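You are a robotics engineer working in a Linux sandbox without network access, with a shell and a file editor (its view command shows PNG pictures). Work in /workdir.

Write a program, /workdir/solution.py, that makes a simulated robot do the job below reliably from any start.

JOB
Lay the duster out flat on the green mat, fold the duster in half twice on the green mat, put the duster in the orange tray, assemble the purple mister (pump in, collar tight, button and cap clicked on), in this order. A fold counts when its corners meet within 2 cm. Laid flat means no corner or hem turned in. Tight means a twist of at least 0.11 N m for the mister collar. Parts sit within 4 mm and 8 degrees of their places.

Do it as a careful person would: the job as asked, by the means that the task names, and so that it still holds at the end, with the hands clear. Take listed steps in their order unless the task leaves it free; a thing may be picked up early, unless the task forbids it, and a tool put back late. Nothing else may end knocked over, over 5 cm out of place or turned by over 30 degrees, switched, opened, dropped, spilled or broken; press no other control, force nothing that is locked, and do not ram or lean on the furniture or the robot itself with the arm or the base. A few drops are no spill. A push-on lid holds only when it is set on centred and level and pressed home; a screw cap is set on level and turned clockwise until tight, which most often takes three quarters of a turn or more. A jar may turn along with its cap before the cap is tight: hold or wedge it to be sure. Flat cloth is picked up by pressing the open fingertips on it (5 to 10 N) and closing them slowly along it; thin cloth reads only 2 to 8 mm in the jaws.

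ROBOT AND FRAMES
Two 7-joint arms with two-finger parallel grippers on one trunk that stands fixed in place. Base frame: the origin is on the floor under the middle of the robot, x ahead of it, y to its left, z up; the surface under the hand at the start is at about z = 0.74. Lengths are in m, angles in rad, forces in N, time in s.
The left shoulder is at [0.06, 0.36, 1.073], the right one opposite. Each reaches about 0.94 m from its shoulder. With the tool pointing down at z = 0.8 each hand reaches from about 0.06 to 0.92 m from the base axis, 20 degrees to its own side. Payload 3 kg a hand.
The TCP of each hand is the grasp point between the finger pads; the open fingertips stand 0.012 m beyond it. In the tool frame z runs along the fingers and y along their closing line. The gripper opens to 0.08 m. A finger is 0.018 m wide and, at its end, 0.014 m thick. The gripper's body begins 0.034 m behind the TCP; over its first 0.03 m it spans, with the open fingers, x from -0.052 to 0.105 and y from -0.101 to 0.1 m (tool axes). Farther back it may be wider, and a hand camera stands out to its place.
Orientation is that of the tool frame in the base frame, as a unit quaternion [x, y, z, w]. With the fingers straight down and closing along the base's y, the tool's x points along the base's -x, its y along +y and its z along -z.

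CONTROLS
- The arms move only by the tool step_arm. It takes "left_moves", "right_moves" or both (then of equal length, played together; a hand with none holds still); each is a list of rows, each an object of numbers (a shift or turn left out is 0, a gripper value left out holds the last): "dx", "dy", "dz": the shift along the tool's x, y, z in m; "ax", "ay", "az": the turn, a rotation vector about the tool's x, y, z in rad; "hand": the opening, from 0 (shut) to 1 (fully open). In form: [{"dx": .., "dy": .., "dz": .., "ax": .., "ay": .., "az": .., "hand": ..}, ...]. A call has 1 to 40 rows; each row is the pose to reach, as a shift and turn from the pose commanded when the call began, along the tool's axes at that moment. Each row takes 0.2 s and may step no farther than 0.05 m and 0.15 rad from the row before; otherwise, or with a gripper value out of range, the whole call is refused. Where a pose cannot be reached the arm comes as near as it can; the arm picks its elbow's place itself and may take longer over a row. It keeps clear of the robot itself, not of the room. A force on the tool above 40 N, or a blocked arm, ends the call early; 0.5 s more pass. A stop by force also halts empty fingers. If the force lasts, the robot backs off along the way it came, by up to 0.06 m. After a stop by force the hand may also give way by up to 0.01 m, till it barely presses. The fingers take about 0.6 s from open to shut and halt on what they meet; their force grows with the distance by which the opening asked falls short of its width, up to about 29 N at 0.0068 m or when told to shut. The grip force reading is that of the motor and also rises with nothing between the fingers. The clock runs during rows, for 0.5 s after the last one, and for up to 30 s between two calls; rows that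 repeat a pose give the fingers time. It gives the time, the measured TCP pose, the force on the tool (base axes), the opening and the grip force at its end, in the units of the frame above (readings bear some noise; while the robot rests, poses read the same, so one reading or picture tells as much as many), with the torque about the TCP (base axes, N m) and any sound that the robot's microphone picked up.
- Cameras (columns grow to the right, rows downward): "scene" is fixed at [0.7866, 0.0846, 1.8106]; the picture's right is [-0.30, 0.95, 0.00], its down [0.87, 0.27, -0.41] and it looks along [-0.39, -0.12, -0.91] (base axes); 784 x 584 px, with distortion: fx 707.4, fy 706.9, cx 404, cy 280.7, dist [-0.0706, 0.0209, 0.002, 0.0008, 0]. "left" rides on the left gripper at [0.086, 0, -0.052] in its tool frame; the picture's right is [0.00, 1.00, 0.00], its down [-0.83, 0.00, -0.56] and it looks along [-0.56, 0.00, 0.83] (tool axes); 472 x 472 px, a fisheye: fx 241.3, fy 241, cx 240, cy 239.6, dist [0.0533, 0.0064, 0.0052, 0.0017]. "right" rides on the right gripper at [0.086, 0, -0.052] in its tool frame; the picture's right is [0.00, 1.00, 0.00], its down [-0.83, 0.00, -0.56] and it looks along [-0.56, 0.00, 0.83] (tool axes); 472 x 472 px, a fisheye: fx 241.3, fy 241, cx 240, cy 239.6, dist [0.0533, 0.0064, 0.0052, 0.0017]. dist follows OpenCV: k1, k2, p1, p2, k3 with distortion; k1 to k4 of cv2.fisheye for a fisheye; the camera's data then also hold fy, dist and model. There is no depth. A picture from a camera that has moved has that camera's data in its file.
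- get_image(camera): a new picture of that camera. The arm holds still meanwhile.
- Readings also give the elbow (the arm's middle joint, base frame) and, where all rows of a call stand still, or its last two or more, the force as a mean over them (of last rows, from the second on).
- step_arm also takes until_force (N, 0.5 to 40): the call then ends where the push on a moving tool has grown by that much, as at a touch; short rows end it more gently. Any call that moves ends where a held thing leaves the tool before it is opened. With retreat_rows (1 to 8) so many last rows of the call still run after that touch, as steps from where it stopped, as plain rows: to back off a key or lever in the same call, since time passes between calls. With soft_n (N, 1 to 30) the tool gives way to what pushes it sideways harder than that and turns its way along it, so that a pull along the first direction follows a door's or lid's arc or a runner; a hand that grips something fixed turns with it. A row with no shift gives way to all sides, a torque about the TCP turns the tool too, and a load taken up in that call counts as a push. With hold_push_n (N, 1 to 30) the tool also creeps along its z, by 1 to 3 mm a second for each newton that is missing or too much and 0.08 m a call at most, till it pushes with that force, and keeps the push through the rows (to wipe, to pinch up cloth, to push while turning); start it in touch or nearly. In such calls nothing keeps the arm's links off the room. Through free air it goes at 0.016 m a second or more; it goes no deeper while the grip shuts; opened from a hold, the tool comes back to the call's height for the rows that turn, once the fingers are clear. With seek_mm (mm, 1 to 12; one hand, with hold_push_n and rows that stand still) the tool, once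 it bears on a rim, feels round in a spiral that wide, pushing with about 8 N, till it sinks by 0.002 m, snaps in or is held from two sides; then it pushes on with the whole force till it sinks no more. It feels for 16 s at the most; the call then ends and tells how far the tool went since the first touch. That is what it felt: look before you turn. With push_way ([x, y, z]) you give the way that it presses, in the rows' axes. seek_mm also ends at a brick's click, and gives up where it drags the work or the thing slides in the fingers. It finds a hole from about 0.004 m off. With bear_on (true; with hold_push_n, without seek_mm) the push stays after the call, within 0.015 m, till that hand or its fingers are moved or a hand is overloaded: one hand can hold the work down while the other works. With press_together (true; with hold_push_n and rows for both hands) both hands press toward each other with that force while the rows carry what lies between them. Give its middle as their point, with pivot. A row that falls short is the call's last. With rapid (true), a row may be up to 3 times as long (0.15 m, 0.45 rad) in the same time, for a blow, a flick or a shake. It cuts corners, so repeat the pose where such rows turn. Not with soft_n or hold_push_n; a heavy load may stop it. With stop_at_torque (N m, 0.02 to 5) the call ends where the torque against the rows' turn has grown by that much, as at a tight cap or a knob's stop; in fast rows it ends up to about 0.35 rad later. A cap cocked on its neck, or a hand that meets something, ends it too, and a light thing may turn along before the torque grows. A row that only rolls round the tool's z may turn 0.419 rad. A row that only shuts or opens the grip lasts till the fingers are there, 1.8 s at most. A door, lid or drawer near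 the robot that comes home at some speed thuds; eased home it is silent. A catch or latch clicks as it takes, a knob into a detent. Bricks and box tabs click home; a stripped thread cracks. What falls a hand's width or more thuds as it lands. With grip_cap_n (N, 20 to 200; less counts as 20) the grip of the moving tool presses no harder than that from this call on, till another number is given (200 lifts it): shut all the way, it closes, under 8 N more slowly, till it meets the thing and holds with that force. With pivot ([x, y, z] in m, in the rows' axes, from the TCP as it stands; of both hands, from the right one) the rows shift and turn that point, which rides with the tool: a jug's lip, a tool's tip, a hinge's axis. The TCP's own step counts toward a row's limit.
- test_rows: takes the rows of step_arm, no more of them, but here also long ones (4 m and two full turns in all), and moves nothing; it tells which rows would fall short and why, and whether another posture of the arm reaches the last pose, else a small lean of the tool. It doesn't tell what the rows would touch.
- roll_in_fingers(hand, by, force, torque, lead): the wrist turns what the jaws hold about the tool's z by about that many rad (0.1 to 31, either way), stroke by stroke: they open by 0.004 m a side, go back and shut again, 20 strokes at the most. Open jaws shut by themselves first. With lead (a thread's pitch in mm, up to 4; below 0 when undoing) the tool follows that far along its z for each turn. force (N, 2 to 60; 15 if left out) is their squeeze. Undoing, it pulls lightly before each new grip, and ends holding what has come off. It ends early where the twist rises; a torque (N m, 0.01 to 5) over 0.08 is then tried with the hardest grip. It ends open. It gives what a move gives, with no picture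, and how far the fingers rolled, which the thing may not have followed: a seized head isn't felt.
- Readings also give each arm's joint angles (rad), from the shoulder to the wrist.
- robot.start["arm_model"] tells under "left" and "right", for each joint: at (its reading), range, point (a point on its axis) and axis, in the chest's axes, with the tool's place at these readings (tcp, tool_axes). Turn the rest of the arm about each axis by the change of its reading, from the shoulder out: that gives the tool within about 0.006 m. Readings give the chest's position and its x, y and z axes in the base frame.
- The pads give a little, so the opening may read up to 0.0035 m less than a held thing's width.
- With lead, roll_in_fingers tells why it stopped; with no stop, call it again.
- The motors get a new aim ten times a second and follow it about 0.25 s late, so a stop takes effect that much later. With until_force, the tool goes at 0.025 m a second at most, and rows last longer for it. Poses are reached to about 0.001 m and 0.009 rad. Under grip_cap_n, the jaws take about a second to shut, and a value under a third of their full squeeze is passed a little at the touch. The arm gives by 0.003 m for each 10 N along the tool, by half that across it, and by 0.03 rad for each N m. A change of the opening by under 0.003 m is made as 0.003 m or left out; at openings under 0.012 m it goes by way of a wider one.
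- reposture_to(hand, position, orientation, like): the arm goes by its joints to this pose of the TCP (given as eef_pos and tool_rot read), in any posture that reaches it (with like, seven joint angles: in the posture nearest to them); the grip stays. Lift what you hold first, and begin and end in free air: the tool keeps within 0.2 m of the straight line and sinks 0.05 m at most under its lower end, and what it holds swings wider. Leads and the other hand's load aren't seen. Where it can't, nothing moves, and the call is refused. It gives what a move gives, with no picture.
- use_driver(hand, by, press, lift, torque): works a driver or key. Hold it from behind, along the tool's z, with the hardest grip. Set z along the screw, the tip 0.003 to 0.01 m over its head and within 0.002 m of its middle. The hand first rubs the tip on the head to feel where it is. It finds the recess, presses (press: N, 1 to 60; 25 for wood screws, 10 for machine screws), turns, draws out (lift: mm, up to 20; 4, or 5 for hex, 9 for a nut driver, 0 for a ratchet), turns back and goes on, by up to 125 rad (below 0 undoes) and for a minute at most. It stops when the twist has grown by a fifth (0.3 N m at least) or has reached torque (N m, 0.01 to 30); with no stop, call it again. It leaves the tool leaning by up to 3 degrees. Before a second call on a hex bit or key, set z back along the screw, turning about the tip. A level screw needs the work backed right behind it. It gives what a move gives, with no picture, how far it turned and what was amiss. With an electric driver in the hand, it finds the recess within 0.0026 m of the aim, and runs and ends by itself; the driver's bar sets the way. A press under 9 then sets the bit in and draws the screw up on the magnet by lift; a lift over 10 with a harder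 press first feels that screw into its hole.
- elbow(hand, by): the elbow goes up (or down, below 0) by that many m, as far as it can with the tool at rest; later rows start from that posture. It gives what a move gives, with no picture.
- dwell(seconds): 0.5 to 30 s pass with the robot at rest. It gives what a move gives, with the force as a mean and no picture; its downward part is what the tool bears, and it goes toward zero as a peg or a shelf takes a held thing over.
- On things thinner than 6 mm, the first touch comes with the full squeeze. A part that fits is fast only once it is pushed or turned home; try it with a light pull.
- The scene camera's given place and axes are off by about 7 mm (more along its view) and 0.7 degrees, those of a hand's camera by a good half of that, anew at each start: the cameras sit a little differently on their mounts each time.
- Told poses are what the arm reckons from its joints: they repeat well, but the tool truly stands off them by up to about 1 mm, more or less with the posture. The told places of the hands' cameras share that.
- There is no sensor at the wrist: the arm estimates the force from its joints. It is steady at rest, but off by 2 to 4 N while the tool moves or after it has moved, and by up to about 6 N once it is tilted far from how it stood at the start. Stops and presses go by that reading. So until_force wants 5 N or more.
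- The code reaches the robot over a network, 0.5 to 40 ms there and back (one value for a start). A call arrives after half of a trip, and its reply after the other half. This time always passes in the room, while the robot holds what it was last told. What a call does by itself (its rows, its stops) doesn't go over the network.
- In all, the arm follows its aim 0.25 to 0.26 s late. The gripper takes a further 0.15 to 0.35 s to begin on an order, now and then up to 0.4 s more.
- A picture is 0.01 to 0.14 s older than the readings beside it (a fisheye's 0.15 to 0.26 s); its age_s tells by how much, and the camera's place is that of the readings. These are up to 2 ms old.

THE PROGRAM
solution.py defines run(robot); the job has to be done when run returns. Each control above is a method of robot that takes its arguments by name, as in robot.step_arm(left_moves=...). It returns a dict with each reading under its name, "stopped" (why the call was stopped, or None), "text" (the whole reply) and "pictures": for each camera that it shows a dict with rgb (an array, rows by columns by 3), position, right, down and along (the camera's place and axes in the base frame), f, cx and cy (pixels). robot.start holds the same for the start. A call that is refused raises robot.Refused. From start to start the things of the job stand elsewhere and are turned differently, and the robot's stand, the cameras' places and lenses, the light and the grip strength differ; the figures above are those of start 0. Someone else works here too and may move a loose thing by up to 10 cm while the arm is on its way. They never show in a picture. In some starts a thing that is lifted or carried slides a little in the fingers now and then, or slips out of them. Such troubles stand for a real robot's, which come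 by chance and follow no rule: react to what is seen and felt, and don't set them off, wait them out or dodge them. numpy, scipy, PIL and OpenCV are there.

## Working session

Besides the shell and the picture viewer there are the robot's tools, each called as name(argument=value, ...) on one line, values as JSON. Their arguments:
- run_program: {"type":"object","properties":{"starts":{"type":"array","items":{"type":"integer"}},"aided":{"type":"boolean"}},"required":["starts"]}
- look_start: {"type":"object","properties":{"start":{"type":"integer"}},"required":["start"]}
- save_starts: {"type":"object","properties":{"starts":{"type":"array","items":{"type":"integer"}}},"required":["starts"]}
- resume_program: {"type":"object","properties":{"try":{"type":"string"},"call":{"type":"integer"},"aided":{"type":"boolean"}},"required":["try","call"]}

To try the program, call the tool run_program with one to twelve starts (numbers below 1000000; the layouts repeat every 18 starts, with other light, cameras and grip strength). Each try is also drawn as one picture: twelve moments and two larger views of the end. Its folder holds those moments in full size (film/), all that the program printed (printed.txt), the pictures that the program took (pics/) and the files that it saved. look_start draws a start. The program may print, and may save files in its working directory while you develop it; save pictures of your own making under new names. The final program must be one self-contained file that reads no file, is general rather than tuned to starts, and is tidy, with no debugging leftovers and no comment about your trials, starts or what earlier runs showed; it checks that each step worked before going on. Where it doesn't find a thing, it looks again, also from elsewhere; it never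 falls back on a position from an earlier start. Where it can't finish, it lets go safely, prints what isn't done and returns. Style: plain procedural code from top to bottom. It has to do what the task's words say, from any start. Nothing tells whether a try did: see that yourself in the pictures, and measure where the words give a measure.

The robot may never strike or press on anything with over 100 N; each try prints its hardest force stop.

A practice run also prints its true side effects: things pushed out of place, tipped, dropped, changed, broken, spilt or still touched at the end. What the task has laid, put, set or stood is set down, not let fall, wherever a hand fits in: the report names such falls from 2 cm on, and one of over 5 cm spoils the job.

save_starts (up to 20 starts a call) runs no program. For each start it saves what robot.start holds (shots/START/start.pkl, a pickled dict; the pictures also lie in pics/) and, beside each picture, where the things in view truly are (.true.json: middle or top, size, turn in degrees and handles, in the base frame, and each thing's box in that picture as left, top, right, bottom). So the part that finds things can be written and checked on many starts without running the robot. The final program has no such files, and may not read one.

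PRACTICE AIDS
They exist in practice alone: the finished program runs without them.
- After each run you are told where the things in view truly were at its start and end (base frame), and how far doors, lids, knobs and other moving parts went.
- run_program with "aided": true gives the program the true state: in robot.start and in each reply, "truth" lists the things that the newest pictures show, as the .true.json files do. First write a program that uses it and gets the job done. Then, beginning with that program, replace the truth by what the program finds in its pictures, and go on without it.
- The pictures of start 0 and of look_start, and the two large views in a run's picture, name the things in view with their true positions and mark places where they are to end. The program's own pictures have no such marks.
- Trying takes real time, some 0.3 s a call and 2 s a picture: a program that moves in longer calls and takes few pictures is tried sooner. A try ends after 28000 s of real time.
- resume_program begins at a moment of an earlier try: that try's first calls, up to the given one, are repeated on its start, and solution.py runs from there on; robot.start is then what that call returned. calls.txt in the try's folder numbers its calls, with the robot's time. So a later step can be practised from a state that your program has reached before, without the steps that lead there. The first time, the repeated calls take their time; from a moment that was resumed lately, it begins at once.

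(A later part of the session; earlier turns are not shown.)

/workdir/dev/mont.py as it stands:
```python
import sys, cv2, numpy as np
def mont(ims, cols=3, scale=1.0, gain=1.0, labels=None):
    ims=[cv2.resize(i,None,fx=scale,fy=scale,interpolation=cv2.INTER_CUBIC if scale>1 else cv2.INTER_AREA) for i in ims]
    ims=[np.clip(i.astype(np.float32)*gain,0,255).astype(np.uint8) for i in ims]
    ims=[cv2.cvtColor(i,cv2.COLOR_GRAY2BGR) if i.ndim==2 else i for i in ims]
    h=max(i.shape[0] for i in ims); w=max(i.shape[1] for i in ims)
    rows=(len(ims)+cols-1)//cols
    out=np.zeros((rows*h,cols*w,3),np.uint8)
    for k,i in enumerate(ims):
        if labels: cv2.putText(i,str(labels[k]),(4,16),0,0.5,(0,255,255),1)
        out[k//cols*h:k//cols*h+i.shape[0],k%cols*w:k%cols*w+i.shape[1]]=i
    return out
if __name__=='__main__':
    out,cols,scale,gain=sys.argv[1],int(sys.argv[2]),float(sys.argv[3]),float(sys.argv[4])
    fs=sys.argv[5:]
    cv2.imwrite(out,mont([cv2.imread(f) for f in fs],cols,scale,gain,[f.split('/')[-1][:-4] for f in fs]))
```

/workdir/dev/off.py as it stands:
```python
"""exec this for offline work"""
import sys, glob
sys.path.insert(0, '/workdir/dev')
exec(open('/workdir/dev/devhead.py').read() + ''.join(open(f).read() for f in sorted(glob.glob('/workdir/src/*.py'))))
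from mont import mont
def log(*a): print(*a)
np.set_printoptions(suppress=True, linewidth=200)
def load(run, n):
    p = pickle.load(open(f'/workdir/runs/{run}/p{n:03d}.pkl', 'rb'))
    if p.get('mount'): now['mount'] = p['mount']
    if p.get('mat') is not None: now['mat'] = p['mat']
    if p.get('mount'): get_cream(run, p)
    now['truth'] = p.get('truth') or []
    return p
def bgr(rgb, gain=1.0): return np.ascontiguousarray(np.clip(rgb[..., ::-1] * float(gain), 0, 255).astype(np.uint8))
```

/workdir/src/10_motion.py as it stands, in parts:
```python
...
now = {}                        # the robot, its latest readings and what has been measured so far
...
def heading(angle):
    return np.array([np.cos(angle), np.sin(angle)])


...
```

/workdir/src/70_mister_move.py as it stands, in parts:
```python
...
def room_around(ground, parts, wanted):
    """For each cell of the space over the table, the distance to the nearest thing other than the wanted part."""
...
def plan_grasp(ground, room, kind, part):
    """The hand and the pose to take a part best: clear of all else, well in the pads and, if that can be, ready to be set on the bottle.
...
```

```bash
cd /workdir; cat > dev/c1.py <<'E'
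exec(open('/workdir/dev/off.py').read())
st=pickle.load(open(glob.glob('/workdir/shots/*/start.pkl')[0],'rb'))
now.update({k:v for k,v in st.items() if k!='pictures'})
now['mat']=np.array([0.525,0.068,0.0]) 
line=np.arange(-0.33,0.33,0.002); c=np.array([0.55,0.0])
places=np.stack(np.meshgrid(c[0]+line,c[1]+line,indexing='ij'),-1)
ground={'origin':places[0,0],'cell':0.002,'floor':np.full(places.shape[:2],0.743),'known':np.zeros(places.shape[:2]),'other':np.zeros(places.shape[:2])}
for kind,r in (('cap',0.0145),('collar',0.016),('button',0.008)):
  for ang in np.arange(0,6.2,np.pi/4):
    part=np.r_[c,0.743+r,heading(ang),0]
    room=room_around(ground,{kind:part},kind)
    t=time.time(); print(round(ang,2),end=' '); plan_grasp(ground,room,kind,part)
E
python3 dev/c1.py 2>&1 | cut -c1-200; sed -n 1,127p src/20_camera.py | grep -n "def \|^[A-Z]"; cat src/30_mat.py
```

```text
0.0 PLAN cap right [ 0.553  0.     0.761  0.    -0.     0.8  ] fit 6.41 clear 0.015 held [ 0.     -0.      0.0045 -0.6967 -0.     -0.7174] ready True
0.79 PLAN cap right [ 0.552  0.002  0.761  0.785 -0.566  0.566] fit 6.44 clear 0.015 held [ 0.     -0.      0.0045 -0.6967 -0.     -0.7174] ready True
1.57 PLAN cap right [ 0.55   0.003  0.761  1.571 -0.8   -0.   ] fit 6.48 clear 0.015 held [ 0.      0.      0.0045 -0.6967  0.     -0.7174] ready True
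2.36 PLAN cap right [ 0.548  0.002  0.761  2.356 -0.566 -0.566] fit 6.45 clear 0.015 held [ 0.      0.      0.0045 -0.6967 -0.     -0.7174] ready True
3.14 PLAN cap right [ 0.547  0.     0.761  3.142 -0.    -0.8  ] fit 6.41 clear 0.015 held [ 0.     -0.      0.0045 -0.6967  0.     -0.7174] ready True
3.93 PLAN cap left [ 0.548 -0.002  0.761 -2.356  0.566 -0.566] fit 5.45 clear 0.015 held [ 0.     -0.      0.0045 -0.6967 -0.     -0.7174] ready True
4.71 PLAN cap left [ 0.55  -0.003  0.761 -1.571  0.8   -0.   ] fit 5.48 clear 0.015 held [ 0.     -0.      0.0045 -0.6967 -0.     -0.7174] ready True
5.5 PLAN cap right [ 0.552 -0.002  0.761 -0.785  0.566  0.566] fit 6.38 clear 0.015 held [ 0.      0.      0.0045 -0.6967  0.     -0.7174] ready True
0.0 PLAN collar right [ 0.556  0.     0.762  0.    -0.     0.8  ] fit 6.43 clear 0.015 held [ 0.002   0.      0.006  -0.6967 -0.     -0.7174] ready True
0.79 PLAN collar right [ 0.554  0.004  0.762  0.785 -0.566  0.566] fit 6.46 clear 0.015 held [ 0.002   0.      0.006  -0.6967 -0.     -0.7174] ready True
1.57 PLAN collar right [ 0.55   0.006  0.762  1.571 -0.8   -0.   ] fit 6.49 clear 0.015 held [ 0.002  -0.      0.006  -0.6967  0.     -0.7174] ready True
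2.36 PLAN collar right [ 0.546  0.004  0.762  2.356 -0.566 -0.566] fit 6.47 clear 0.015 held [ 0.002  -0.      0.006  -0.6967 -0.     -0.7174] ready True
3.14 PLAN collar right [ 0.544  0.     0.762  3.142 -0.    -0.8  ] fit 6.42 clear 0.015 held [ 0.002  -0.      0.006  -0.6967  0.     -0.7174] ready True
3.93 PLAN collar left [ 0.546 -0.004  0.762 -2.356  0.566 -0.566] fit 5.47 clear 0.015 held [ 0.002   0.      0.006  -0.6967 -0.     -0.7174] ready True
4.71 PLAN collar left [ 0.55  -0.006  0.762 -1.571  0.8   -0.   ] fit 5.49 clear 0.015 held [ 0.002   0.      0.006  -0.6967 -0.     -0.7174] ready True
5.5 PLAN collar right [ 0.554 -0.004  0.762 -0.785  0.566  0.566] fit 6.39 clear 0.015 held [ 0.002  -0.      0.006  -0.6967  0.     -0.7174] ready True
0.0 PLAN button right [ 0.555  0.     0.76   0.    -0.     0.7  ] fit 5.95 clear 0.015 held [-0.002  -0.      0.0105 -0.7648 -0.     -0.6442] ready True
0.79 PLAN button right [ 0.554  0.004  0.76   0.785 -0.495  0.495] fit 5.98 clear 0.015 held [-0.002   0.      0.0105 -0.7648 -0.     -0.6442] ready True
1.57 PLAN button right [ 0.55   0.005  0.76   1.571 -0.7   -0.   ] fit 6.01 clear 0.015 held [-0.002   0.      0.0105 -0.7648  0.     -0.6442] ready True
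2.36 PLAN button right [ 0.546  0.004  0.76   2.356 -0.495 -0.495] fit 5.99 clear 0.015 held [-0.002  -0.      0.0105 -0.7648  0.     -0.6442] ready True
3.14 PLAN button right [ 0.545 -0.     0.76   3.142  0.    -0.7  ] fit 5.94 clear 0.015 held [-0.002  -0.      0.0105 -0.7648 -0.     -0.6442] ready True
3.93 PLAN button left [ 0.546 -0.004  0.76  -2.356  0.495 -0.495] fit 4.99 clear 0.015 held [-0.002   0.      0.0105 -0.7648 -0.     -0.6442] ready True
4.71 PLAN button left [ 0.55  -0.005  0.76  -1.571  0.7   -0.   ] fit 5.01 clear 0.015 held [-0.002  -0.      0.0105 -0.7648 -0.     -0.6442] ready True
5.5 PLAN button right [ 0.554 -0.004  0.76  -0.785  0.495  0.495] fit 5.91 clear 0.015 held [-0.002  -0.      0.0105 -0.7648 -0.     -0.6442] ready True
3:def picture(camera):
13:def viewpoint(shot, mount=None):
21:def fisheye_angle(angle, k):
26:def project(shot, points, mount=None):
34:def rays(shot, pixels, mount=None):
43:def on_level(shot, pixels, z, mount=None):
48:def in_sight(shot, pixels):
59:def sample(image, pixels):
65:def top_view(shot, centre, half, z, cell=0.001):
74:def to_world(view, cells):
79:def to_cells(view, points):
83:def tints(rgb, blur=1.0):
89:def disc(radius):
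93:def opened(mask, radius):
97:def closed(mask, radius):
101:def grown(mask, radius):
105:def patches(mask, least=1):
112:def outline(mask):
117:def view_pose(hand, xy, height, yaw=0.0, pitch=0.35, ahead=0.0):
123:def look_from(hand, q):
# ---------------------------------------------------------------- the mat, and the cameras' mounts
# The mat is [x, y, yaw, half its side].

MAT_TOP = TABLE + 0.003
MAT_HALF = 0.195


def rough_mat(shots):
    green = None
    for shot in shots:
        view = top_view(shot, [0.6, 0.1], 0.6, MAT_TOP, 0.004)
        red, blue, _ = tints(view["rgb"])
        mask = opened((red < -0.35) & (blue < 0.02) & (blue > red) & view["seen"], 2)
        green = mask if green is None else green | mask
    for patch in patches(green, 2000):
        box = to_world(view, cv2.boxPoints(cv2.minAreaRect(outline(patch))))
        sides = np.linalg.norm(box - np.roll(box, 1, 0), axis=1)
        if np.abs(sides - 2 * MAT_HALF).max() < 0.05:
            return np.r_[box.mean(0), wrap(4 * bearing(box[1] - box[0])) / 4, MAT_HALF]
    return None


def mat_edge_pixels(shot, mat, mount, reach):
    """Where green gives way to the table in the picture: a list of pixels for each side of the mat."""
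    found = []
    steps = np.linspace(-reach, reach, int(4 * reach) + 1)
    image = shot["rgb"].astype(np.float32)
    for side in range(4):
        out = heading(mat[2] + side * np.pi / 2)
        line = mat[:2] + mat[3] * out + np.outer(np.linspace(-0.17, 0.17, 50), [-out[1], out[0]])
        middle, beyond, beside = (project(shot, np.c_[line + by, np.full(len(line), MAT_TOP)], mount)
                                  for by in (0.0, 0.002 * out, 0.002 * np.array([-out[1], out[0]])))
        along = (beside - middle) / np.linalg.norm(beside - middle, axis=1, keepdims=True)
        across = along[:, ::-1] * [1, -1]
        across *= np.sign((across * (beyond - middle)).sum(1))[:, None]
        probes = middle[:, None] + steps[None, :, None] * across[:, None]
        colours = sum(sample(image, probes + k * along[:, None]) for k in (-1.5, 0.0, 1.5)) / 3
        inner, outer = colours[:, :3].mean(1) + 4, colours[:, -3:].mean(1) + 4
        share = ((colours + 4 - inner[:, None]) * (outer - inner)[:, None]).sum(2) / (((outer - inner) ** 2).sum(1)[:, None] + 1)
        good = in_sight(shot, probes).all(1) & (inner[:, 0] < 0.75 * inner[:, 1]) & (outer[:, 0] > 1.5 * inner[:, 0])
        good &= (np.abs(np.log(outer[:, 0] / outer[:, 1])) < 0.2) & (np.abs(np.diff(share > 0.5, axis=1)).sum(1) == 1)
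        pixels = []
        for i in np.flatnonzero(good):
            k = int(np.argmax(share[i] > 0.5))
            pixels.append(middle[i] + across[i] * np.interp(0.5, share[i, k - 1:k + 1], steps[k - 1:k + 1]) if k else middle[i])
        found.append(np.reshape(pixels, (-1, 2)))
    return found


def fit_mat_and_mounts(shots, mat):
    """The mat's edges, seen from several poses, tell where it lies and how each camera truly sits on its hand."""
    def mount_of(values, shot):
        return values[4:10] if shot["camera"] == "left" else values[10:16]

    def misses(values):
        parts = [values[4:] / np.tile([0.004] * 3 + [0.007] * 3, 2), [(values[3] - MAT_HALF) / 0.001]]
        for shot, sides in zip(shots, edges):
            for side, pixels in enumerate(sides):
                if len(pixels):
                    out = heading(values[2] + side * np.pi / 2)
                    outside = (shot["position"][:2] - mat[:2]) @ out > MAT_HALF
                    points = on_level(shot, pixels, TABLE if outside else MAT_TOP, mount_of(values, shot))
                    sight = points - shot["position"]
                    slant = np.hypot(sight[:, :2] @ out, sight[:, 2]) / np.abs(sight[:, 2])
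                    parts.append(((points[:, :2] - values[:2]) @ out - values[3]) / (0.003 * slant * np.linalg.norm(sight, axis=1)))
        return np.concatenate(parts)

    values = np.r_[mat, np.zeros(12)]
    for reach in (18, 8, 4):
        edges = [mat_edge_pixels(shot, values[:4], mount_of(values, shot), reach) for shot in shots]
        fit = least_squares(misses, values, loss="soft_l1", x_scale=0.005, max_nfev=12)
        values = fit.x
    log("mat", values[:4].round(4), "mounts", values[4:10].round(4), values[10:].round(4), "points", [sum(map(len, e)) for e in edges], "rms", np.sqrt(np.mean(fit.fun ** 2)).round(2))  #dev
    now["mat"] = values[:4]
    now["mount"] = {"left": values[4:10], "right": values[10:]}


def measure_table_colour(shots):
    """Each camera has its own colour cast: note how it shows the table beside the mat."""
    found = {hand: [] for hand in HANDS}
    for shot in shots:
        pixels = np.stack(np.meshgrid(*map(np.arange, shot["rgb"].shape[1::-1])), -1)
        places = on_level(shot, pixels, TABLE)
        found[shot["camera"]].append(np.stack(tints(shot["rgb"], 0.7), -1)[on_mat(places, -0.018) & ~on_mat(places, -0.005) & in_sight(shot, pixels)])
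    now["cream"] = {hand: np.median(np.concatenate(found[hand]), 0) for hand in HANDS}


def find_mat(start):
    shots = [dict(start["pictures"][hand], camera=hand, opening=opening(hand)) for hand in HANDS]
    for spot in ([0.55, 0.12], [0.65, 0.25], [0.5, -0.05], None):
        mat = rough_mat(shots)
        if mat is not None or spot is None:
            break
        travel({"right": parking("right")})
        shots = [look_from("left", view_pose("left", spot, 1.2))]
    if mat is None:
        return False
    now["mat"] = mat
    shots = []
    for hand, other in (("right", "left"), ("left", "right")):
        travel({other: parking(other)})
        near = mat[:2] + ([-0.08, -0.08] if hand == "right" else [-0.03, 0.0])
        for height, yaw, pitch in ((0.99, 2.6, 0.45), (1.12, 1.4, 0.1), (0.95, 0.7, 0.6), (1.15, 0.0, 0.3)):
            shots.append(look_from(hand, view_pose(hand, near, height, -SIDE[hand] * yaw, pitch)))
    fit_mat_and_mounts(shots, mat)
    measure_table_colour(shots)
    return True
```

```bash
cd /workdir; grep -H '^RESULT' runs/090_start*/log.txt | cut -c1-150; awk '/^PLAN cap/{f=1} f' runs/090_start47/log.txt | head -22 | cut -c1-260
```

```text
runs/090_start36/log.txt:RESULT duster the duster is not laid flat call 67 t 75.7 119
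runs/090_start36/log.txt:RESULT mister the mister's cap is not on call 732 t 970.9 1507
runs/090_start38/log.txt:RESULT duster the duster is not laid flat call 564 t 898.8 2605
runs/090_start38/log.txt:RESULT mister None call 840 t 1260.2 3136
runs/090_start40/log.txt:RESULT flat 38 call 259 t 380.8 0.98
runs/090_start40/log.txt:RESULT fold1 41 call 282 True [8. 2. 2. 8.]
runs/090_start40/log.txt:RESULT fold2 53 call 317 along [-12.   6.   6.  -0.] across [-4.  3.  1. -0.] z [17.  1.  3.  7.] xy 19 max 25
runs/090_start40/log.txt:RESULT tray 61 call 347 0.058 along [  4. -52.  28.  20.] across [-57. 162. -50. -55.] z [29.  1. 17. 17.] xy 229 max 229
runs/090_start40/log.txt:RESULT duster the duster is not laid flat call 559 t 838.3 2491
runs/090_start40/log.txt:RESULT mister the mister's cap is not on call 1288 t 1805.7 3977
runs/090_start41/log.txt:RESULT duster the duster is not laid flat call 548 t 830.7 2423
runs/090_start41/log.txt:RESULT mister None call 834 t 1200.8 2982
runs/090_start42/log.txt:RESULT flat 61 call 540 t 787.4 1.0
runs/090_start42/log.txt:RESULT fold1 64 call 568 True [ 7. 16. 16.  7.]
runs/090_start42/log.txt:RESULT fold2 75 call 600 along [ 3. -9. 10. -4.] across [-4. -3. 11. -5.] z [ 1. 21.  6.  2.] xy 23 max 28
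runs/090_start42/log.txt:RESULT tray 80 call 631 None along [ 78. -44. -22. -11.] across [-18.  11.  18. -11.] z [ 3.  4.  9. 14.] xy 125 max 125
runs/090_start42/log.txt:RESULT duster the duster is not laid flat call 692 t 1011.9 2542
runs/090_start42/log.txt:RESULT mister the mister's cap is not on call 1179 t 1739.2 3594
runs/090_start43/log.txt:RESULT flat 61 call 450 t 673.2 0.98
runs/090_start43/log.txt:RESULT fold1 64 call 474 True [11. 11.  4.  4.]
runs/090_start43/log.txt:RESULT fold2 76 call 509 along [ 13.  11.  -8. -16.] across [-1.  4. -3. -0.] z [ 1. 11. 11. 18.] xy 29 max 34
runs/090_start43/log.txt:RESULT duster the duster is not laid flat call 563 t 850.5 2536
runs/090_start43/log.txt:RESULT mister the mister's cap is not on call 1229 t 1731.8 3767
runs/090_start46/log.txt:RESULT duster the duster is not laid flat call 573 t 930.6 2472
runs/090_start46/log.txt:RESULT mister None call 873 t 1320.1 3037
runs/090_start47/log.txt:RESULT duster the duster is not laid flat call 553 t 867.6 2458
runs/090_start47/log.txt:RESULT mister the mister's cap is not on call 1173 t 1714.6 3811
runs/090_start49/log.txt:RESULT duster the duster is not laid flat call 569 t 896.0 2428
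runs/090_start49/log.txt:RESULT mister the mister's collar is not tight call 770 t 1160.0 2827
runs/090_start50/log.txt:RESULT duster the duster is not laid flat call 490 t 758.9 2415
runs/090_start50/log.txt:RESULT mister None call 851 t 1214.7 3139
runs/090_start51/log.txt:RESULT flat 23 call 129 t 187.8 1.0
runs/090_start51/log.txt:RESULT fold1 26 call 152 True [2. 2. 2. 2.]
runs/090_start51/log.txt:RESULT fold2 37 call 183 along [  7.   3.  -0. -10.] across [ 1. -0. -1. -0.] z [ 1.  3.  7. 17.] xy 17 max 23
runs/090_start51/log.txt:RESULT tray 42 call 214 None along [ 20.   7. -10. -16.] across [-18. -11.   5.  24.] z [11. 11.  6.  1.] xy 55 max 56
runs/090_start51/log.txt:RESULT duster the duster is not laid flat call 509 t 806.0 2400
runs/090_start51/log.txt:RESULT mister the mister's collar is not tight call 774 t 1150.7 2874
runs/090_start53/log.txt:RESULT duster the duster is not laid flat call 507 t 800.3 2433
runs/090_start53/log.txt:RESULT mister the mister's cap is not on call 1203 t 1739.0 3806
PLAN cap right [ 0.511 -0.373  0.778  0.262  0.104 -0.386] fit 4.84 clear 0.007 held [0.01   0.     0.018  0.3894 0.     0.9211] ready False
#788 t=1168.8 (5s)  n1  L [0.4001, 0.4878, 1.0802] [0.0, -0.0, 0.0] F[2.4, 1.6, 0.5] w0.08 J[-0.3, -0.6, -0.0, 2.6, -0.0, 1.1, -0.4] | stops so far: 2, the hardest at 40 N
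#789 t=1170.7 (2s)  n1  R [0.5298, -0.2446, 0.9515] [3.3, -0.01, 0.1] F[-0.4, -1.2, -1.6] w0.041 J[0.2, 0.0, -0.0, 2.3, 0.0, 0.9, -3.1] | stops so far: 2, the hardest at 40 N
#790 t=1171.4 (1s)  n1  R [0.5307, -0.2448, 0.9971] [3.3, -0.01, 0.1] F[-1.4, -0.1, -1.2] w0.041 J[0.2, -0.0, -0.0, 2.3, 0.0, 1.0, -3.1] | stops so far: 2, the hardest at 40 N
#791 t=1175.5 (4s) reposture_to n0 {'hand': 'right', 'position': [0.5106920417982862, -0.37319003436724285, 0.9967536231133988], 'like': [-0.018175102141025745, -0.3042705619759795, 0.00027838042454112963, 2.744985553053964, 0.336109292565134, 0.33209414924924
#792 t=1177.4 (2s)  n6  R [0.5105, -0.3738, 0.8238] [0.26, 0.1, -0.38] F[1.1, -0.6, -1.2] w0.041 J[0.2, 0.3, -0.1, 2.5, 1.8, 0.1, -1.9] | stops so far: 2, the hardest at 40 N
#793 image right -> p117
CLOSE cap p117 [-1.1  1.2 -0. ] 0.61 [-0.6  0.4  0.7] [ 0.6 -0.8  0.8] False
HOLLOW cap [-0.7   0.33  0.33 -1.33  0.87]
HOLLOW cap [-0.92  0.29  0.37 -1.02  0.86]
HOLLOW cap [-0.91  0.25  0.34 -1.21  0.85]
HOLLOW cap [-0.95  0.24  0.34 -1.46  0.72]
HOLLOW cap [-0.8   0.29  0.18 -0.9   0.69]
HOLLOW cap [-0.65  0.12  0.2  -1.01  0.69]
#794 t=1179.7 (2s)  n2 {'until_force': 8} R [0.5106, -0.3724, 0.7813] [0.26, 0.1, -0.39] F[-0.5, -0.8, 0.9] w0.041 J[0.3, 0.4, -0.2, 2.4, 2.1, 0.1, -2.2] | stops so far: 2, the hardest at 40 N
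#795 t=1180.7 (1s)  n2  R [0.5092, -0.3728, 0.7781] [0.26, 0.1, -0.38] F[-1.1, -1.2, 1.3] w0.041 J[0.3, 0.4, -0.2, 2.4, 2.1, 0.1, -2.2] | stops so far: 2, the hardest at 40 N
#796 t=1181.6 (2s)  n2  R [0.5103, -0.3724, 0.7784] [0.26, 0.1, -0.38] F[-0.9, -0.8, 1.8] w0.041 J[0.3, 0.4, -0.2, 2.4, 2.1, 0.1, -2.2] | stops so far: 2, the hardest at 40 N
#797 t=1182.9 (2s)  n1 {'grip_cap_n': 20} R [0.5102, -0.3726, 0.7784] [0.26, 0.1, -0.39] F[-0.5, -0.7, 2.2] w0.0281 J[0.3, 0.4, -0.2, 2.4, 2.2, 0.1, -2.2] | stops so far: 2, the hardest at 40 N
#798 image right -> p118
GRIPPED cap p118 call 798 err(tool) [ 1.1  0.1 -0.1] seen [-5.2 -0.1  3.   1.7 -1.2 -0.8] 0.41 true ([0.509, -0.373, 0.758], 179) bottle [0.542, -0.187] pump [0.541, -0.187, 0.83]
#799 t=1185.0 (3s)  n7  R [0.5114, -0.3738, 1.0531] [0.26, 0.11, -0.38] F[-1.2, 0.6, 1.4] w0.0281 J[-0.1, -0.4, 0.1, 2.7, 0.3, 0.5, -0.5] | stops so far: 2, the hardest at 40 N
#800 t=1188.2 (5s) reposture_to n0 {'hand': 'right', 'position': [0.5612987762182632, -0.01843300618081248, 1.0532174513218089], 'like': [0.3837209949363943, 0.29316380008785436, -0.004023982362441161, 1.8053159165177088, 0.8002514245467001, 1.3538868569372045
```

```bash
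cd /workdir; grep -l '^MISSING' runs/*/log.txt | while read f; do echo "$f $(grep '^MISSING' $f) $(grep -o '^#[0-9]* t=[0-9.]*' $f | tail -1)"; done | tail -50
```

```text
runs/048_start0/log.txt MISSING ['cap'] #765 t=871.0
runs/048_start13/log.txt MISSING [] #831 t=901.2
runs/048_start2/log.txt MISSING ['pump', 'collar', 'button', 'cap'] #223 t=320.6
runs/048_start6/log.txt MISSING ['cap'] #570 t=762.0
```

```bash
cd /workdir; cat src/40_cloth_see.py; sed -n 1,400p src/50_cloth_move.py
```

```text
# ---------------------------------------------------------------- seeing the duster

STRIPES = 0.0353                # from one red stripe to the next


def on_mat(points, margin=0.0):
    mat = now["mat"]
    offset = np.asarray(points)[..., :2] - mat[:2]
    return np.maximum(np.abs(offset @ heading(mat[2])), np.abs(offset @ heading(mat[2] + np.pi / 2))) < mat[3] - margin


def cell_places(view):
    return to_world(view, np.stack(np.meshgrid(*map(np.arange, view["seen"].shape[::-1])), -1))


def cloth_view(shot, centre=None, z=MAT_TOP + 0.002):
    """A top view with the duster's mask, or None where it isn't to be seen."""
    view = top_view(shot, now["mat"][:2] if centre is None else centre, 0.29, z)
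    red, blue, light = tints(view["rgb"])
    mat = on_mat(cell_places(view), 0.004) & view["seen"]
    green = mat & (red < -0.35)
    bare = np.median(red[green]) if green.sum() > 500 else -0.65
    dyed = opened((red > 0.3) & (blue > -0.2) & (blue < 0.25) & view["seen"], 1)
    woven = closed(dyed, 14)
    mask = opened(np.where(mat, (red > 0.55 * bare) & (blue < 0.3) & grown(dyed, 24), woven), 2)
    found = [p for p in patches(mask, 3000) if (p & dyed).sum() > 0.35 * p.sum()]
    if not found:
        return None
    view.update(mask=ndimage.binary_fill_holes(found[0]), red=red, light=light)
    return view


def cloth_rim(view):
    """The outline, counter-clockwise, with a point every millimetre."""
    rim = to_world(view, ndimage.gaussian_filter1d(outline(view["mask"]), 2.0, axis=0, mode="wrap"))
    rim = rim if cv2.contourArea(rim.astype(np.float32), True) > 0 else rim[::-1]
    run = np.r_[0.0, np.cumsum(np.linalg.norm(np.diff(rim, axis=0), axis=1))]
    return np.stack([np.interp(np.arange(0.0, run[-1], 0.001), run, rim[:, k]) for k in (0, 1)], 1)


def cloth_tips(view, most=99):
    """The outline's tips, counter-clockwise: where their two edges would meet, the ways along these, and the outline to the next tip.
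    Where there are too many, those are left out that add the least to the area between them."""
    rim = cloth_rim(view)
    ahead, behind = np.roll(rim, -35, 0) - rim, np.roll(rim, 35, 0) - rim
    angles = (np.arctan2(behind[:, 1], behind[:, 0]) - np.arctan2(ahead[:, 1], ahead[:, 0])) % (2 * np.pi)
    found = np.flatnonzero((angles == ndimage.minimum_filter1d(angles, 70, mode="wrap")) & (angles < 2.25))
    while len(found) > most:
        found = np.delete(found, np.argmax([cv2.contourArea(np.delete(rim[found], i, 0).astype(np.float32)) for i in range(len(found))]))
    tips = []
    for index, following in zip(found, np.r_[found[1:], found[:1] + len(rim)]):
        runs = [rim[(index + way * np.arange(14, 72)) % len(rim)] for way in (1, -1)]
        ways = [np.linalg.svd(run - run.mean(0), full_matrices=False)[2][0] for run in runs]
        ways = [way * np.sign(way @ (run[-1] - run[0])) for way, run in zip(ways, runs)]
        steps = np.linalg.lstsq(np.c_[ways[0], -ways[1]], runs[1].mean(0) - runs[0].mean(0), rcond=None)[0]
        meeting = runs[0].mean(0) + steps[0] * ways[0]
        blunt = np.linalg.norm(meeting - rim[index])
        tips.append({"at": meeting if blunt < 0.02 else rim[index], "end": rim[index], "ahead": ways[0], "behind": ways[1],
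                     "blunt": blunt, "angle": (bearing(ways[1]) - bearing(ways[0])) % (2 * np.pi), "edge": rim[np.arange(index, following) % len(rim)]})
    return tips


def is_corner(tip, leeway=1.0):
    return abs(tip["angle"] - np.pi / 2) < 0.3 * leeway and tip["blunt"] < 0.012 * leeway


def cloth_edges(view, most=99):
    """The edges from tip to tip: both tips, the length, how far the outline strays from it, and the way into the cloth."""
    tips = cloth_tips(view, most)
    edges = []
    for first, second in zip(tips, tips[1:] + tips[:1]):
        inward = bearing(second["at"] - first["at"]) + np.pi / 2
        edges.append({"tips": (first, second), "length": np.linalg.norm(second["at"] - first["at"]), "inward": wrap(inward),
                      "stray": np.abs((first["edge"] - first["at"]) @ heading(inward)).max()})
    return edges


def edge_middle(edge):
    """The point of the outline halfway between the edge's tips."""
    first, second = (tip["at"] for tip in edge["tips"])
    line = edge["tips"][0]["edge"]
    return line[np.argmin(np.abs((line - (first + second) / 2) @ (second - first)))]


def cloth_area(view):
    return view["mask"].sum() * view["cell"] ** 2




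def outer_corner(view, spot, outward):
    """Where the outermost edges of the layers meet, and the way that this corner points; it is looked for near this spot and way."""
    rim = cloth_rim(view)
    rim = rim[np.linalg.norm(rim - spot, axis=1) < 0.15]
    if len(rim) < 100:
        return None
    rim = rim[np.linalg.norm(rim - rim[np.argmax(rim @ heading(outward))], axis=1) < 0.085]
    fits = []
    for way in outward + np.arange(-0.4, 0.4, 0.01):
        normals = np.array([heading(way - np.pi / 4), heading(way + np.pi / 4)])
        reach = (rim @ normals.T).max(0)
        fits.append(((reach - rim @ normals.T).min(1).mean(), reach @ normals, way))
    log("CORNER", now.get("npic"), spot, round(outward, 2), min(fits, key=lambda fit: fit[0]), truth("duster"))  #dev
    return min(fits, key=lambda fit: fit[0])[1:]


def stripes(view, corner, inward):
    """The top layer's stripes that run across this way: how evenly they lie where they are worst (1 is quite even),
    and how far inside the corner they begin."""
    inner = ndimage.distance_transform_edt(view["mask"]) * view["cell"]
    weight, places = (inner > 0.004).astype(np.float32), cell_places(view) - corner
    wave = np.exp(-2j * np.pi * (places @ heading(inward) / STRIPES - 0.25))

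    def local(values):
        return ndimage.gaussian_filter(values * weight, 0.017 / view["cell"]) / (ndimage.gaussian_filter(weight, 0.017 / view["cell"]) + 1e-6)

    signal = (view["red"] - local(view["red"])) * wave
    near, inside = local(signal.real) + 1j * local(signal.imag), inner > 0.014
    mean, start = near[inside].mean(), near[inside & (np.linalg.norm(places, axis=-1) < 0.07)].sum()
    return (near[inside] / mean).real.min(), -np.angle(start) * STRIPES / (2 * np.pi)
# ---------------------------------------------------------------- handling the duster

DUSTER = 0.30                   # its side
WIDE = 0.056                    # the opening for a pinch that can be smoothed out again
HEM_INSET, END_INSET = 0.042, 0.02
FLAP = 0.045                    # so much of a pinched hem hangs below the fingertips
TOUCH = MAT_TOP + TIP + 0.002   # the TCP's height with the fingertips on one layer
LIGHT = (0.002, 0.0, -0.002, -0.003)
FIRM = (-0.002, -0.003, -0.0035)
CLUTTER = 0.803                 # beside the mat the hands stay above this height


def at_mat(x, y):
    mat = now["mat"]
    return mat[:2] + x * heading(mat[2]) + y * heading(mat[2] + np.pi / 2)


def is_clear(q):
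    """Whether the hand's body keeps off the bottle and above what stands beside the mat."""
    points = body_points(q)
    beside = np.abs((points[:, :2] - now["mat"][:2]) @ heading(now["mat"][2] + np.pi / 2)) > now["mat"][3] + 0.006
    near = np.linalg.norm(points[:, :2] - now["bottle"][:2], axis=1) < 0.036
    least = np.select([near, beside & (off_tray(points) < 0.035), beside], [0.885, TRAY_RIM + 0.007, CLUTTER])
    return (points[:, 2] > least).all()


def reachable(hand, q):
    """The pose, leaning as far as the arm needs, and raised so that the hand's body clears the mat."""
    q = leaned_to_reach(hand, q)
    return shifted(q, [0, 0, max(0.0, MAT_TOP + 0.012 - body_points(q)[:, 2].min())])


def pinch_pose(hand, xy, yaws, pitches=(0.1, 0.0, 0.22, -0.12, -0.25)):
    """The first pose with one of these yaws and pitches in which the hand can pinch at xy; None if there is none."""
    for yaw in yaws:
        for pitch in pitches:
            q = unwound(hand, pose(xy, TOUCH + 0.007 * max(0.0, abs(pitch) - 0.1), yaw, pitch))
            if can_reach(hand, q) and is_clear(q):
                return q
    return None


def corner_pose(hand, tip, along, inward):
    """The pose on a corner with the fingers closing across its hem; along leads from the tip along that hem."""
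    return pinch_pose(hand, tip + END_INSET * along + HEM_INSET * inward, bearing(along) + np.array([0.0, 0.12, -0.12, 0.24, -0.24]))


def stroke_pose(hand, xy, by, yaw):
    """The pose that sets shut fingertips on xy, leaning as far as the arm needs to draw them this far; None if there is none."""
    ways = [(turn, pitch) for turn in np.arange(-2.2, 2.3, 0.2) for pitch in (0.0, 0.1, 0.25, 0.45)]
    for turn, pitch in sorted(ways, key=lambda way: abs(way[0]) + 2 * abs(way[1] - 0.1)):
        ends = [leaned_to_reach(hand, pose(spot, TOUCH, yaw + turn, pitch)) for spot in (xy, xy + by)]
        q = unwound(hand, max(ends, key=lambda q: np.linalg.norm(q[4:])))
        tips = finger_points(q, 0.0)
        low = tips[:, 2].min() + 0.003 * max(0.0, np.linalg.norm(q[4:]) - 0.1)
        q = shifted(q, np.r_[xy - tips[tips[:, 2] < low + 0.002, :2].mean(0), MAT_TOP + 0.001 - low])
        if all(can_reach(hand, one) and is_clear(one) for one in (q, shifted(q, by / 2), shifted(q, by))) and body_points(q)[:, 2].min() > MAT_TOP + 0.012:
            return q
    return None


def holding(hands, least=0.0011):
    return all(least < opening(hand) < 0.02 for hand in hands)


def press_along(poses, step, widths=None):
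    """Fingertips on cloth meet brief jolts; the move is taken up again after them."""
    for _ in range(3):
        if not follow({hand: [q] for hand, q in poses.items()}, step, 0.14, widths, rest=1):
            break


def close_on(poses, heights, width, least=0.0017):
    """Press the open fingertips on the cloth and close them, at each of these heights in turn till all hands have cloth."""
    empty = list(poses)
    for number, height in enumerate(heights):
        if number:
            set_jaws(dict.fromkeys(empty, width))
        for _ in range(4):
            if max(map(opening, empty)) > 0.014:
                press_along({hand: shifted(poses[hand], [0, 0, height]) for hand in empty if opening(hand) > 0.014}, 0.005)
            if not set_jaws(dict.fromkeys(empty, 0.0))["stopped"]:
                break
        log("PINCH", height, [(hand, float(tool(hand)[2].round(4)), opening(hand), now[hand + "_force"][2]) for hand in empty])  #dev
        empty = [hand for hand in poses if not holding([hand], least)]
        if not empty:
            break
    return holding(poses)


def pinch(poses, heights=FIRM, width=WIDE):
    if any(q is None for q in poses.values()):
        log("MISS no pinch pose", poses)  #dev
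        return False
    if travel({hand: shifted(q, [0, 0, 0.04]) for hand, q in poses.items()}, widths=dict.fromkeys(poses, width), rest=1):
        return False
    follow({hand: [shifted(q, [0, 0, 0.012])] for hand, q in poses.items()}, 0.03, 0.14)
    return close_on(poses, heights, width)


def lift(hands, by=0.08):
    return follow({hand: [leaned_to_reach(hand, shifted(tool(hand), [0, 0, by]))] for hand in hands}, 0.04, 0.14)


def let_go(hands, width=0.04):
    """Open and rise. Shutting and opening once more frees cloth that clings to a pad."""
    set_jaws(dict.fromkeys(hands, width))
    lift(hands)
    set_jaws(dict.fromkeys(hands, 0.0))
    set_jaws(dict.fromkeys(hands, width))


def look_at_duster():
    travel({"right": parking("right")})
    return cloth_view(look_from("left", view_pose("left", now["mat"][:2], 1.14, 0.0, 0.4)))


def hanging_shape(shots, top):
    """The points under the hand at which all the pictures show the duster."""
    line = np.arange(-0.15, 0.15, 0.004)
    points = np.stack(np.meshgrid(top[0] + line, top[1] + line, top[2] - np.arange(0.1, 0.42, 0.004), indexing="ij"), -1)
    votes, empty = 0, False
    for shot in shots:
        red, blue, _ = tints(shot["rgb"])
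        woven = grown(closed(opened((red > 0.3) & (blue > -0.2) & (blue < 0.25), 1), 13), 1)
        pixels = project(shot, points)
        seen, hit = in_sight(shot, pixels), sample(woven.astype(np.uint8), pixels) > 0
        votes, empty = votes + (seen & hit), empty | (seen & ~hit)
    labels, count = ndimage.label((votes >= 2) & ~empty, np.ones((3, 3, 3)))
    sizes = np.bincount(labels.ravel())[1:]
    return points[labels == 1 + np.argmax(sizes)] if count and sizes.max() > 300 else None


def take_any_edge(view, attempt):
    """The left hand pinches the outline: of a heap anywhere, else a little way from a corner."""
    depth = ndimage.distance_transform_edt(view["mask"]) * view["cell"]
    places = cell_places(view)
    middle, ring = places[view["mask"]].mean(0), places[np.abs(depth - min(0.026, 0.8 * depth.max())) < 0.001]
    spots = [tip["at"] + 0.105 * tip[way] for tip in cloth_tips(view) if is_corner(tip) for way in ("ahead", "behind")]
    way = heading((2.2, 1.0, 3.3, 0.2)[attempt % 4])
    spread = cloth_area(view) > 0.4 * DUSTER ** 2
    costs = np.linalg.norm(ring - max(spots, key=lambda spot: spot @ way), axis=1) if spread and spots else -ring @ way
    for spot in ring[np.argsort(costs - on_mat(ring, 0.015))[::40]]:
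        q = pinch_pose("left", spot, bearing(middle - spot) + np.add.outer([0.0, 0.3, -0.3, 0.7, -0.7, 1.2, -1.2], [0.0, np.pi]).ravel())
        if q is not None:
            return pinch({"left": q}, *((FIRM, 0.045) if spread and attempt else (LIGHT, 0.034)))
    return False


def take_lowest_corner():
    """The left hand hangs the duster up and the right one takes its lowest point, which is a corner."""
    top = leaned_to_reach("left", pose(at_mat(-0.05, 0.0), 1.36, -1.2))
    move("left", shifted(tool("left"), [0, 0, 0.12]), unwound("left", top), step=0.06)
    if not holding(["left"]):
        return False
    shots = []
    for yaw in (0.6, 2.1, 1.35):
        swing("right", view_pose("right", top[:2], top[2] - 0.23, yaw, -0.75, 0.28))
        set_jaws({"right": FULL_OPEN})
        shots.append(picture("right"))
    shape = hanging_shape(shots, top)
    if shape is None or not holding(["left"]):
        return False
    lowest = shape[:, 2].min()
    tip = shape[shape[:, 2] < lowest + 0.003]
    tip = tip[np.argmin(np.linalg.norm(tip - tip.mean(0), axis=1))]
    grip = shape[(np.abs(shape[:, 2] - lowest - 0.022) < 0.005) & (np.linalg.norm(shape - tip, axis=1) < 0.045)].mean(0)
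    log("HANG", top[:3], "lowest", shape[shape[:, 2] < lowest + 0.003].mean(0), "grip", grip, truth("duster"))  #dev
    goal = pose(grip[:2], grip[2], 1.7, -1.3)
    swing("right", shifted(goal, -0.11 * axes(goal)[:, 2] - 0.01 * UP))
    creep("right", shifted(goal, -0.02 * axes(goal)[:, 2] - 0.01 * UP), goal, rest=1)
    set_jaws({"right": 0.0})
    log("TAKEN", opening("left"), opening("right"), truth("duster"))  #dev
    return holding(HANDS)


def held_pair(middle, way, z, span, pitch=0.1):
    """The two hands' poses, side by side and facing this way, with their cameras outward."""
    return {hand: reachable(hand, pose(middle + SIDE[hand] * span / 2 * heading(way + np.pi / 2), z, way - SIDE[hand] * np.pi / 2, pitch))
            for hand in HANDS}


def move_pair(steps, *limits, hands=HANDS, **options):
    return follow({hand: [unwound(hand, step[hand]) for step in steps] for hand in hands}, *limits, **options)


def hands_apart():
    return float(np.linalg.norm(tool("left")[:3] - tool("right")[:3]))


def laying_arc(start, end, high, low):
    """Places and heights along which hanging cloth is drawn onto a top, its lower end first and always a little taut."""
    return [(start + (end - start) * share, low + (high - low) * (1 - share ** 1.5)) for share in np.linspace(0.0, 1.0, 12)]


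def hang_up(there):
    """Both hands lift the duster clear of the mat and bring it to these poses. Tells whether they still hold it."""
    here, there = {hand: tool(hand) for hand in HANDS}, {hand: unwound(hand, there[hand]) for hand in HANDS}
    lines = [(poses["left"] - poses["right"])[:2] for poses in (here, there)]
    ready = []
    for share in np.linspace(0.1, 1.0, 6):
        between = {hand: here[hand] + share * (there[hand] - here[hand]) for hand in HANDS}
        middle = (between["left"] + between["right"])[:2] / 2
        span = np.linalg.norm(lines, axis=1) @ [1 - share, share]
        half = span / 2 * heading(bearing(lines[0]) + share * wrap(bearing(lines[1]) - bearing(lines[0])))
        ready.append({hand: reachable(hand, np.r_[middle + SIDE[hand] * half, there[hand][2] + 0.05, between[hand][3:]]) for hand in HANDS})
    stop = move_pair(ready + [there], 0.05, 0.2, rest=2)
    log("READY", stop, opening("left"), opening("right"), truth("duster"))  #dev
    return not stop and holding(HANDS)


def pull_taut(most):
    """The hands move apart till the cloth pulls. Returns the span at which it is just slack."""
    half = (tool("left") - tool("right"))[:3] * max(0.0, most / hands_apart() - 1) / 2
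    before = hands_apart()  #dev
    follow({hand: [shifted(tool(hand), SIDE[hand] * half)] for hand in HANDS}, 0.003, 0.14, until_force=5)
    log("TAUT", round(before, 4), round(hands_apart(), 4), now["left_force"], now["right_force"], opening("left"), opening("right"))  #dev
    return hands_apart() - 0.005


def lay_down(arc):
    """Both hands follow the arc. Tells whether they still hold the duster."""
    stop = move_pair(arc, 0.045, 0.14)
    log("LAID", stop, opening("left"), opening("right"), now["left_force"], now["right_force"], truth("duster"))  #dev
    if now.get("peek"): picture("left"); picture("right")  #dev
    return not stop and holding(HANDS)


def put_hem_down(hands, forward):
    """The hem hangs from the pinch as a flap; drawing back on the way down lays it out ahead."""
    steps = ((0.003, 0.017), (0.02, 0.027), (0.04, 0.037))
    follow({hand: [shifted(tool(hand), np.r_[-back * forward, -down]) for back, down in steps] for hand in hands}, 0.012, 0.14)
    let_go(hands, 0.03)


def tug(corners):
    """Shut fingertips press on the very corners and draw them along the mat; corners gives each hand's pose and shift."""
    poses = {hand: q for hand, (q, _) in corners.items()}
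    set_jaws(dict.fromkeys(poses, 0.0))
    if travel({hand: shifted(q, [0, 0, 0.03]) for hand, q in poses.items()}, 0.9):
        return
    follow({hand: [shifted(q, [0, 0, 0.01])] for hand, q in poses.items()}, 0.03, 0.14)
    press_along({hand: shifted(q, [0, 0, -0.001]) for hand, q in poses.items()}, 0.005)
    press_along({hand: shifted(q, np.r_[by, -0.001]) for hand, (q, by) in corners.items()}, 0.01)
    log("TUGGED", {h: c[1].round(3) for h, c in corners.items()}, [now[h + "_force"] for h in corners], truth("duster"))  #dev
    lift(list(poses))


def corner_strokes(view, drawn):
    """The hem that was drawn this way is slack. Its corners are to be drawn to their places. Once they are there, the corners of
    the smooth hem are to be drawn away from it, so that it trails and unrolls. Returns each hand's pose and shift, or None."""
    edges = cloth_edges(view, 4)
    if len(edges) < 4:
        return None
    number = int(np.argmax([np.cos(edge["inward"] - drawn) for edge in edges]))
    smooth, _, slack, _ = edges[number:] + edges[:number]
    if min(edge["length"] for edge in edges) < DUSTER - 0.1 or abs(smooth["length"] - DUSTER) > 0.016 or not all(map(is_corner, smooth["tips"])):
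        return None
    out, middle = heading(smooth["inward"]), (smooth["tips"][0]["at"] + smooth["tips"][1]["at"]) / 2
    asides = [heading(smooth["inward"] + side * np.pi / 2) for side in (-1, 1)]
    needs = [middle + DUSTER * out + DUSTER / 2 * aside - tip["at"] for tip, aside in zip(slack["tips"], asides)]
    tips, shifts = slack["tips"], [need + 0.004 * (out + aside) for need, aside in zip(needs, asides)]
    amiss = max(max(need @ out, need @ aside, 0.5 * np.linalg.norm(need)) for need, aside in zip(needs, asides))
    room = at_mat(-0.18 * np.cos(drawn), 0.01) - middle
    if amiss < 0.018 and -room @ out > 0.02:
        room = np.clip(room, [-0.06, -0.015], [0.06, 0.015])
        tips, shifts, out = smooth["tips"][::-1], [room + 0.003 * aside for aside in asides], -out
    elif amiss < 0.008:
        return None
    hands = ["left" if aside[1] > 0 else "right" for aside in asides]
    strokes = {hand: (stroke_pose(hand, tip["end"] - 0.009 * aside - 0.011 * out, by, bearing(-aside)), by)
               for hand, tip, aside, by in zip(hands, tips, asides, shifts)}
    log("STROKES", "tug" if tips is slack["tips"] else "drag", round(amiss, 3), {h: (None if q is None else q.round(2), by.round(3)) for h, (q, by) in strokes.items()})  #dev
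    return strokes if len(strokes) == 2 and all(q is not None for q, _ in strokes.values()) else None


def give_up_grips():
    """Lower whatever the hands hold onto the middle of the mat, and let go."""
    set_jaws({hand: 0.0 if opening(hand) < 0.02 else opening(hand) for hand in HANDS}, 3)
    hand = "left" if holding(["left"]) else "right"
    other = "left" if hand == "right" else "right"
    let_go([other])
    if holding([hand]):
        travel({other: parking(other)}, 1.08)
        steps = [pose(at_mat(x, 0.0), z, -SIDE[hand] * 1.2) for x, z in ((0.06, 1.17), (0.04, 1.0), (-0.06, 0.78))]
        move(hand, raised(hand, tool(hand), 1.12), *[unwound(hand, reachable(hand, q)) for q in steps], step=0.05)
    let_go([hand])


def take_second_corner():
    """Laid down by both hands, the duster is a triangle. Its tip is the corner next to the right hand's."""
    taut, way = np.clip(hands_apart(), 0.22, 0.4), 0.12
    span = min(taut, 0.29)
    end = at_mat(-0.125, -0.115) + span / 2 * heading(way + np.pi / 2)
    move_pair([held_pair(end + 0.12 * heading(way), way, 1.15, taut, 0.0)], 0.05, 0.2, rest=2)
    arc = [held_pair(middle, way, z, span, 0.0) for middle, z in laying_arc(end + 0.28 * heading(way), end, 1.01, 0.8)]
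    if not hang_up(arc[0]) or not lay_down(arc[1:]):
        return False
    set_jaws({"left": 0.04})
    aside = shifted(pose(at_mat(-0.135, -0.125), 0.815, np.pi / 2), [0, 0, 0, 0, 0.1, -0.35])
    creep("left", shifted(tool("left"), [0.03, 0, 0.1]), step=0.04)
    swing("right", aside)
    view = cloth_view(look_from("left", view_pose("left", at_mat(0.01, 0.1), 1.14, -0.3, 0.4)))
    tips = [] if view is None else [tip for tip in cloth_tips(view) if is_corner(tip, 2.0)]
    tips = [tip for tip in tips if 0.17 < np.linalg.norm(tip["at"] - aside[:2]) < 0.32 and tip["behind"] @ unit(aside[:2] - tip["at"]) > 0.8]
    log("APEX", now["npic"], [(t["at"] - now["mat"][:2], t["angle"], np.linalg.norm(t["at"] - aside[:2])) for t in tips], truth("duster"))  #dev
    if not tips:
        return False
    tip = min(tips, key=lambda tip: bearing(tip["at"] - aside[:2]))
    inward = heading(bearing(tip["behind"]) - np.pi / 2)
    return pinch({"left": corner_pose("left", tip["at"], tip["behind"], inward)})


def hem_grips(view, inward):
    """The two hands' poses on the ends of the hem from which the duster lies this way; None if they can't take it."""
    rim = cloth_rim(view)
    first, last = (np.argmax(rim @ heading(inward + side * 0.75 * np.pi)) for side in (1, -1))
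    hem = np.roll(rim, -first, 0)[:(last - first) % len(rim)]
    if np.linalg.norm(rim[last] - rim[first]) < 0.19:
        return None
    hem = hem[len(hem) // 5:-len(hem) // 5]
    along = np.linalg.svd(hem - hem.mean(0), full_matrices=False)[2][0]
    along, inward = along * np.sign(along[1]), along[::-1] * [1, -1]
    inward = inward * np.sign(inward @ (rim.mean(0) - hem.mean(0)))
    line = np.arange(-46, 47) * view["cell"]
    offsets = np.stack(np.meshgrid(line, line, indexing="ij"), -1)
    pads = (np.abs(offsets @ along) < END_INSET - 0.002) & (np.abs(offsets @ inward) < HEM_INSET - 0.002)
    places = cell_places(view)
    places = places[(cv2.erode(view["mask"].astype(np.uint8), pads.astype(np.uint8)) > 0) & on_mat(places, 0.012)]
    if len(places) < 100:
        return None
    poses = {hand: pinch_pose(hand, places[np.argmax(places @ (SIDE[hand] * along - inward))],
                              bearing(-SIDE[hand] * along) + np.array([0.0, 0.12, -0.12, 0.24, -0.24])) for hand in HANDS}
    log("HEM", round(float(np.linalg.norm(rim[last] - rim[first])), 3), round(bearing(inward), 2), {h: None if q is None else (q[:2] - now["mat"][:2]).round(3) for h, q in poses.items()})  #dev
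    if any(q is None for q in poses.values()) or np.linalg.norm((poses["left"] - poses["right"])[:2]) < 0.16:
        return None
    return poses


def spread_out(drawn):
    """The hands hold a hem by its ends. They hang the duster up and draw it this way onto the mat, so that the trailing hem lies smooth."""
    ahead = np.cos(drawn)
    start = at_mat(np.clip(now["mat"][0] - 0.2 * ahead, 0.31, 0.845) - now["mat"][0], 0.02)
    if lift(HANDS, 0.12) or not hang_up(held_pair(start, 0.0, 1.0, max(0.2, hands_apart() - 0.012))):
        return False
    span = pull_taut(DUSTER - 0.025)
    if not lay_down([held_pair(middle, 0.0, z, span) for middle, z in laying_arc(start, at_mat(0.1 * ahead, 0.02), 1.0, TOUCH + FLAP)]):
        return False
    put_hem_down(HANDS, heading(drawn))
    return True


def is_flat(view, stray):
    """Whether the duster lies on the mat with four full corners and four straight hems of the full length."""
    edges = cloth_edges(view)
    return (len(edges) == 4 and cloth_area(view) > 0.962 * DUSTER ** 2 and on_mat(cloth_rim(view), -0.002).all()
            and all(is_corner(edge["tips"][0], 0.72) and edge["stray"] < stray and abs(edge["length"] - DUSTER) < 0.011 for edge in edges))


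def lay_flat(view):
    """Begins with this view of the duster. Returns the view of the flat duster, or None."""
    hangings, passes, strokes, drawn, least = 0, 0, 0, 0.0, 0.8
    while view is not None:
        if time.time() > now.get("until", np.inf): return None  #dev
        share = cloth_area(view) / DUSTER ** 2
        corners = corner_strokes(view, drawn) if share > least and strokes < 4 else None
        if is_flat(view, 0.009 if corners else 0.0115):
            break
        poses = hem_grips(view, drawn) if share > least and passes < (5 if share > 0.69 else 2) and not corners else None
        done = True
        if corners:
            tug(corners)
            strokes += 1
        elif poses:
            passes, strokes = passes + 1, 0
            if not pinch(poses) and max(map(opening, HANDS)) < 0.02:
                let_go(HANDS, WIDE)
            else:
                drawn = np.pi - drawn
                done = holding(HANDS) and spread_out(drawn)
        elif hangings < 12:
            hangings, passes, strokes, drawn, least = hangings + 1, 0, 0, 0.0, 0.47
            done = take_any_edge(view, hangings - 1) and take_lowest_corner() and take_second_corner() and spread_out(drawn)
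        else:
            return None
        if not done:
            log("MISS")  #dev
            give_up_grips()
            drawn, least = 0.0, 0.8
        view = find_duster()
    return view


# ---------------------------------------------------------------- folding

LENGTHWISE = -np.pi / 6         # the way along the duster once it is folded
SCOOP = 0.045                   # so much of an edge is pushed up into the jaws


def fold_once(view):
```

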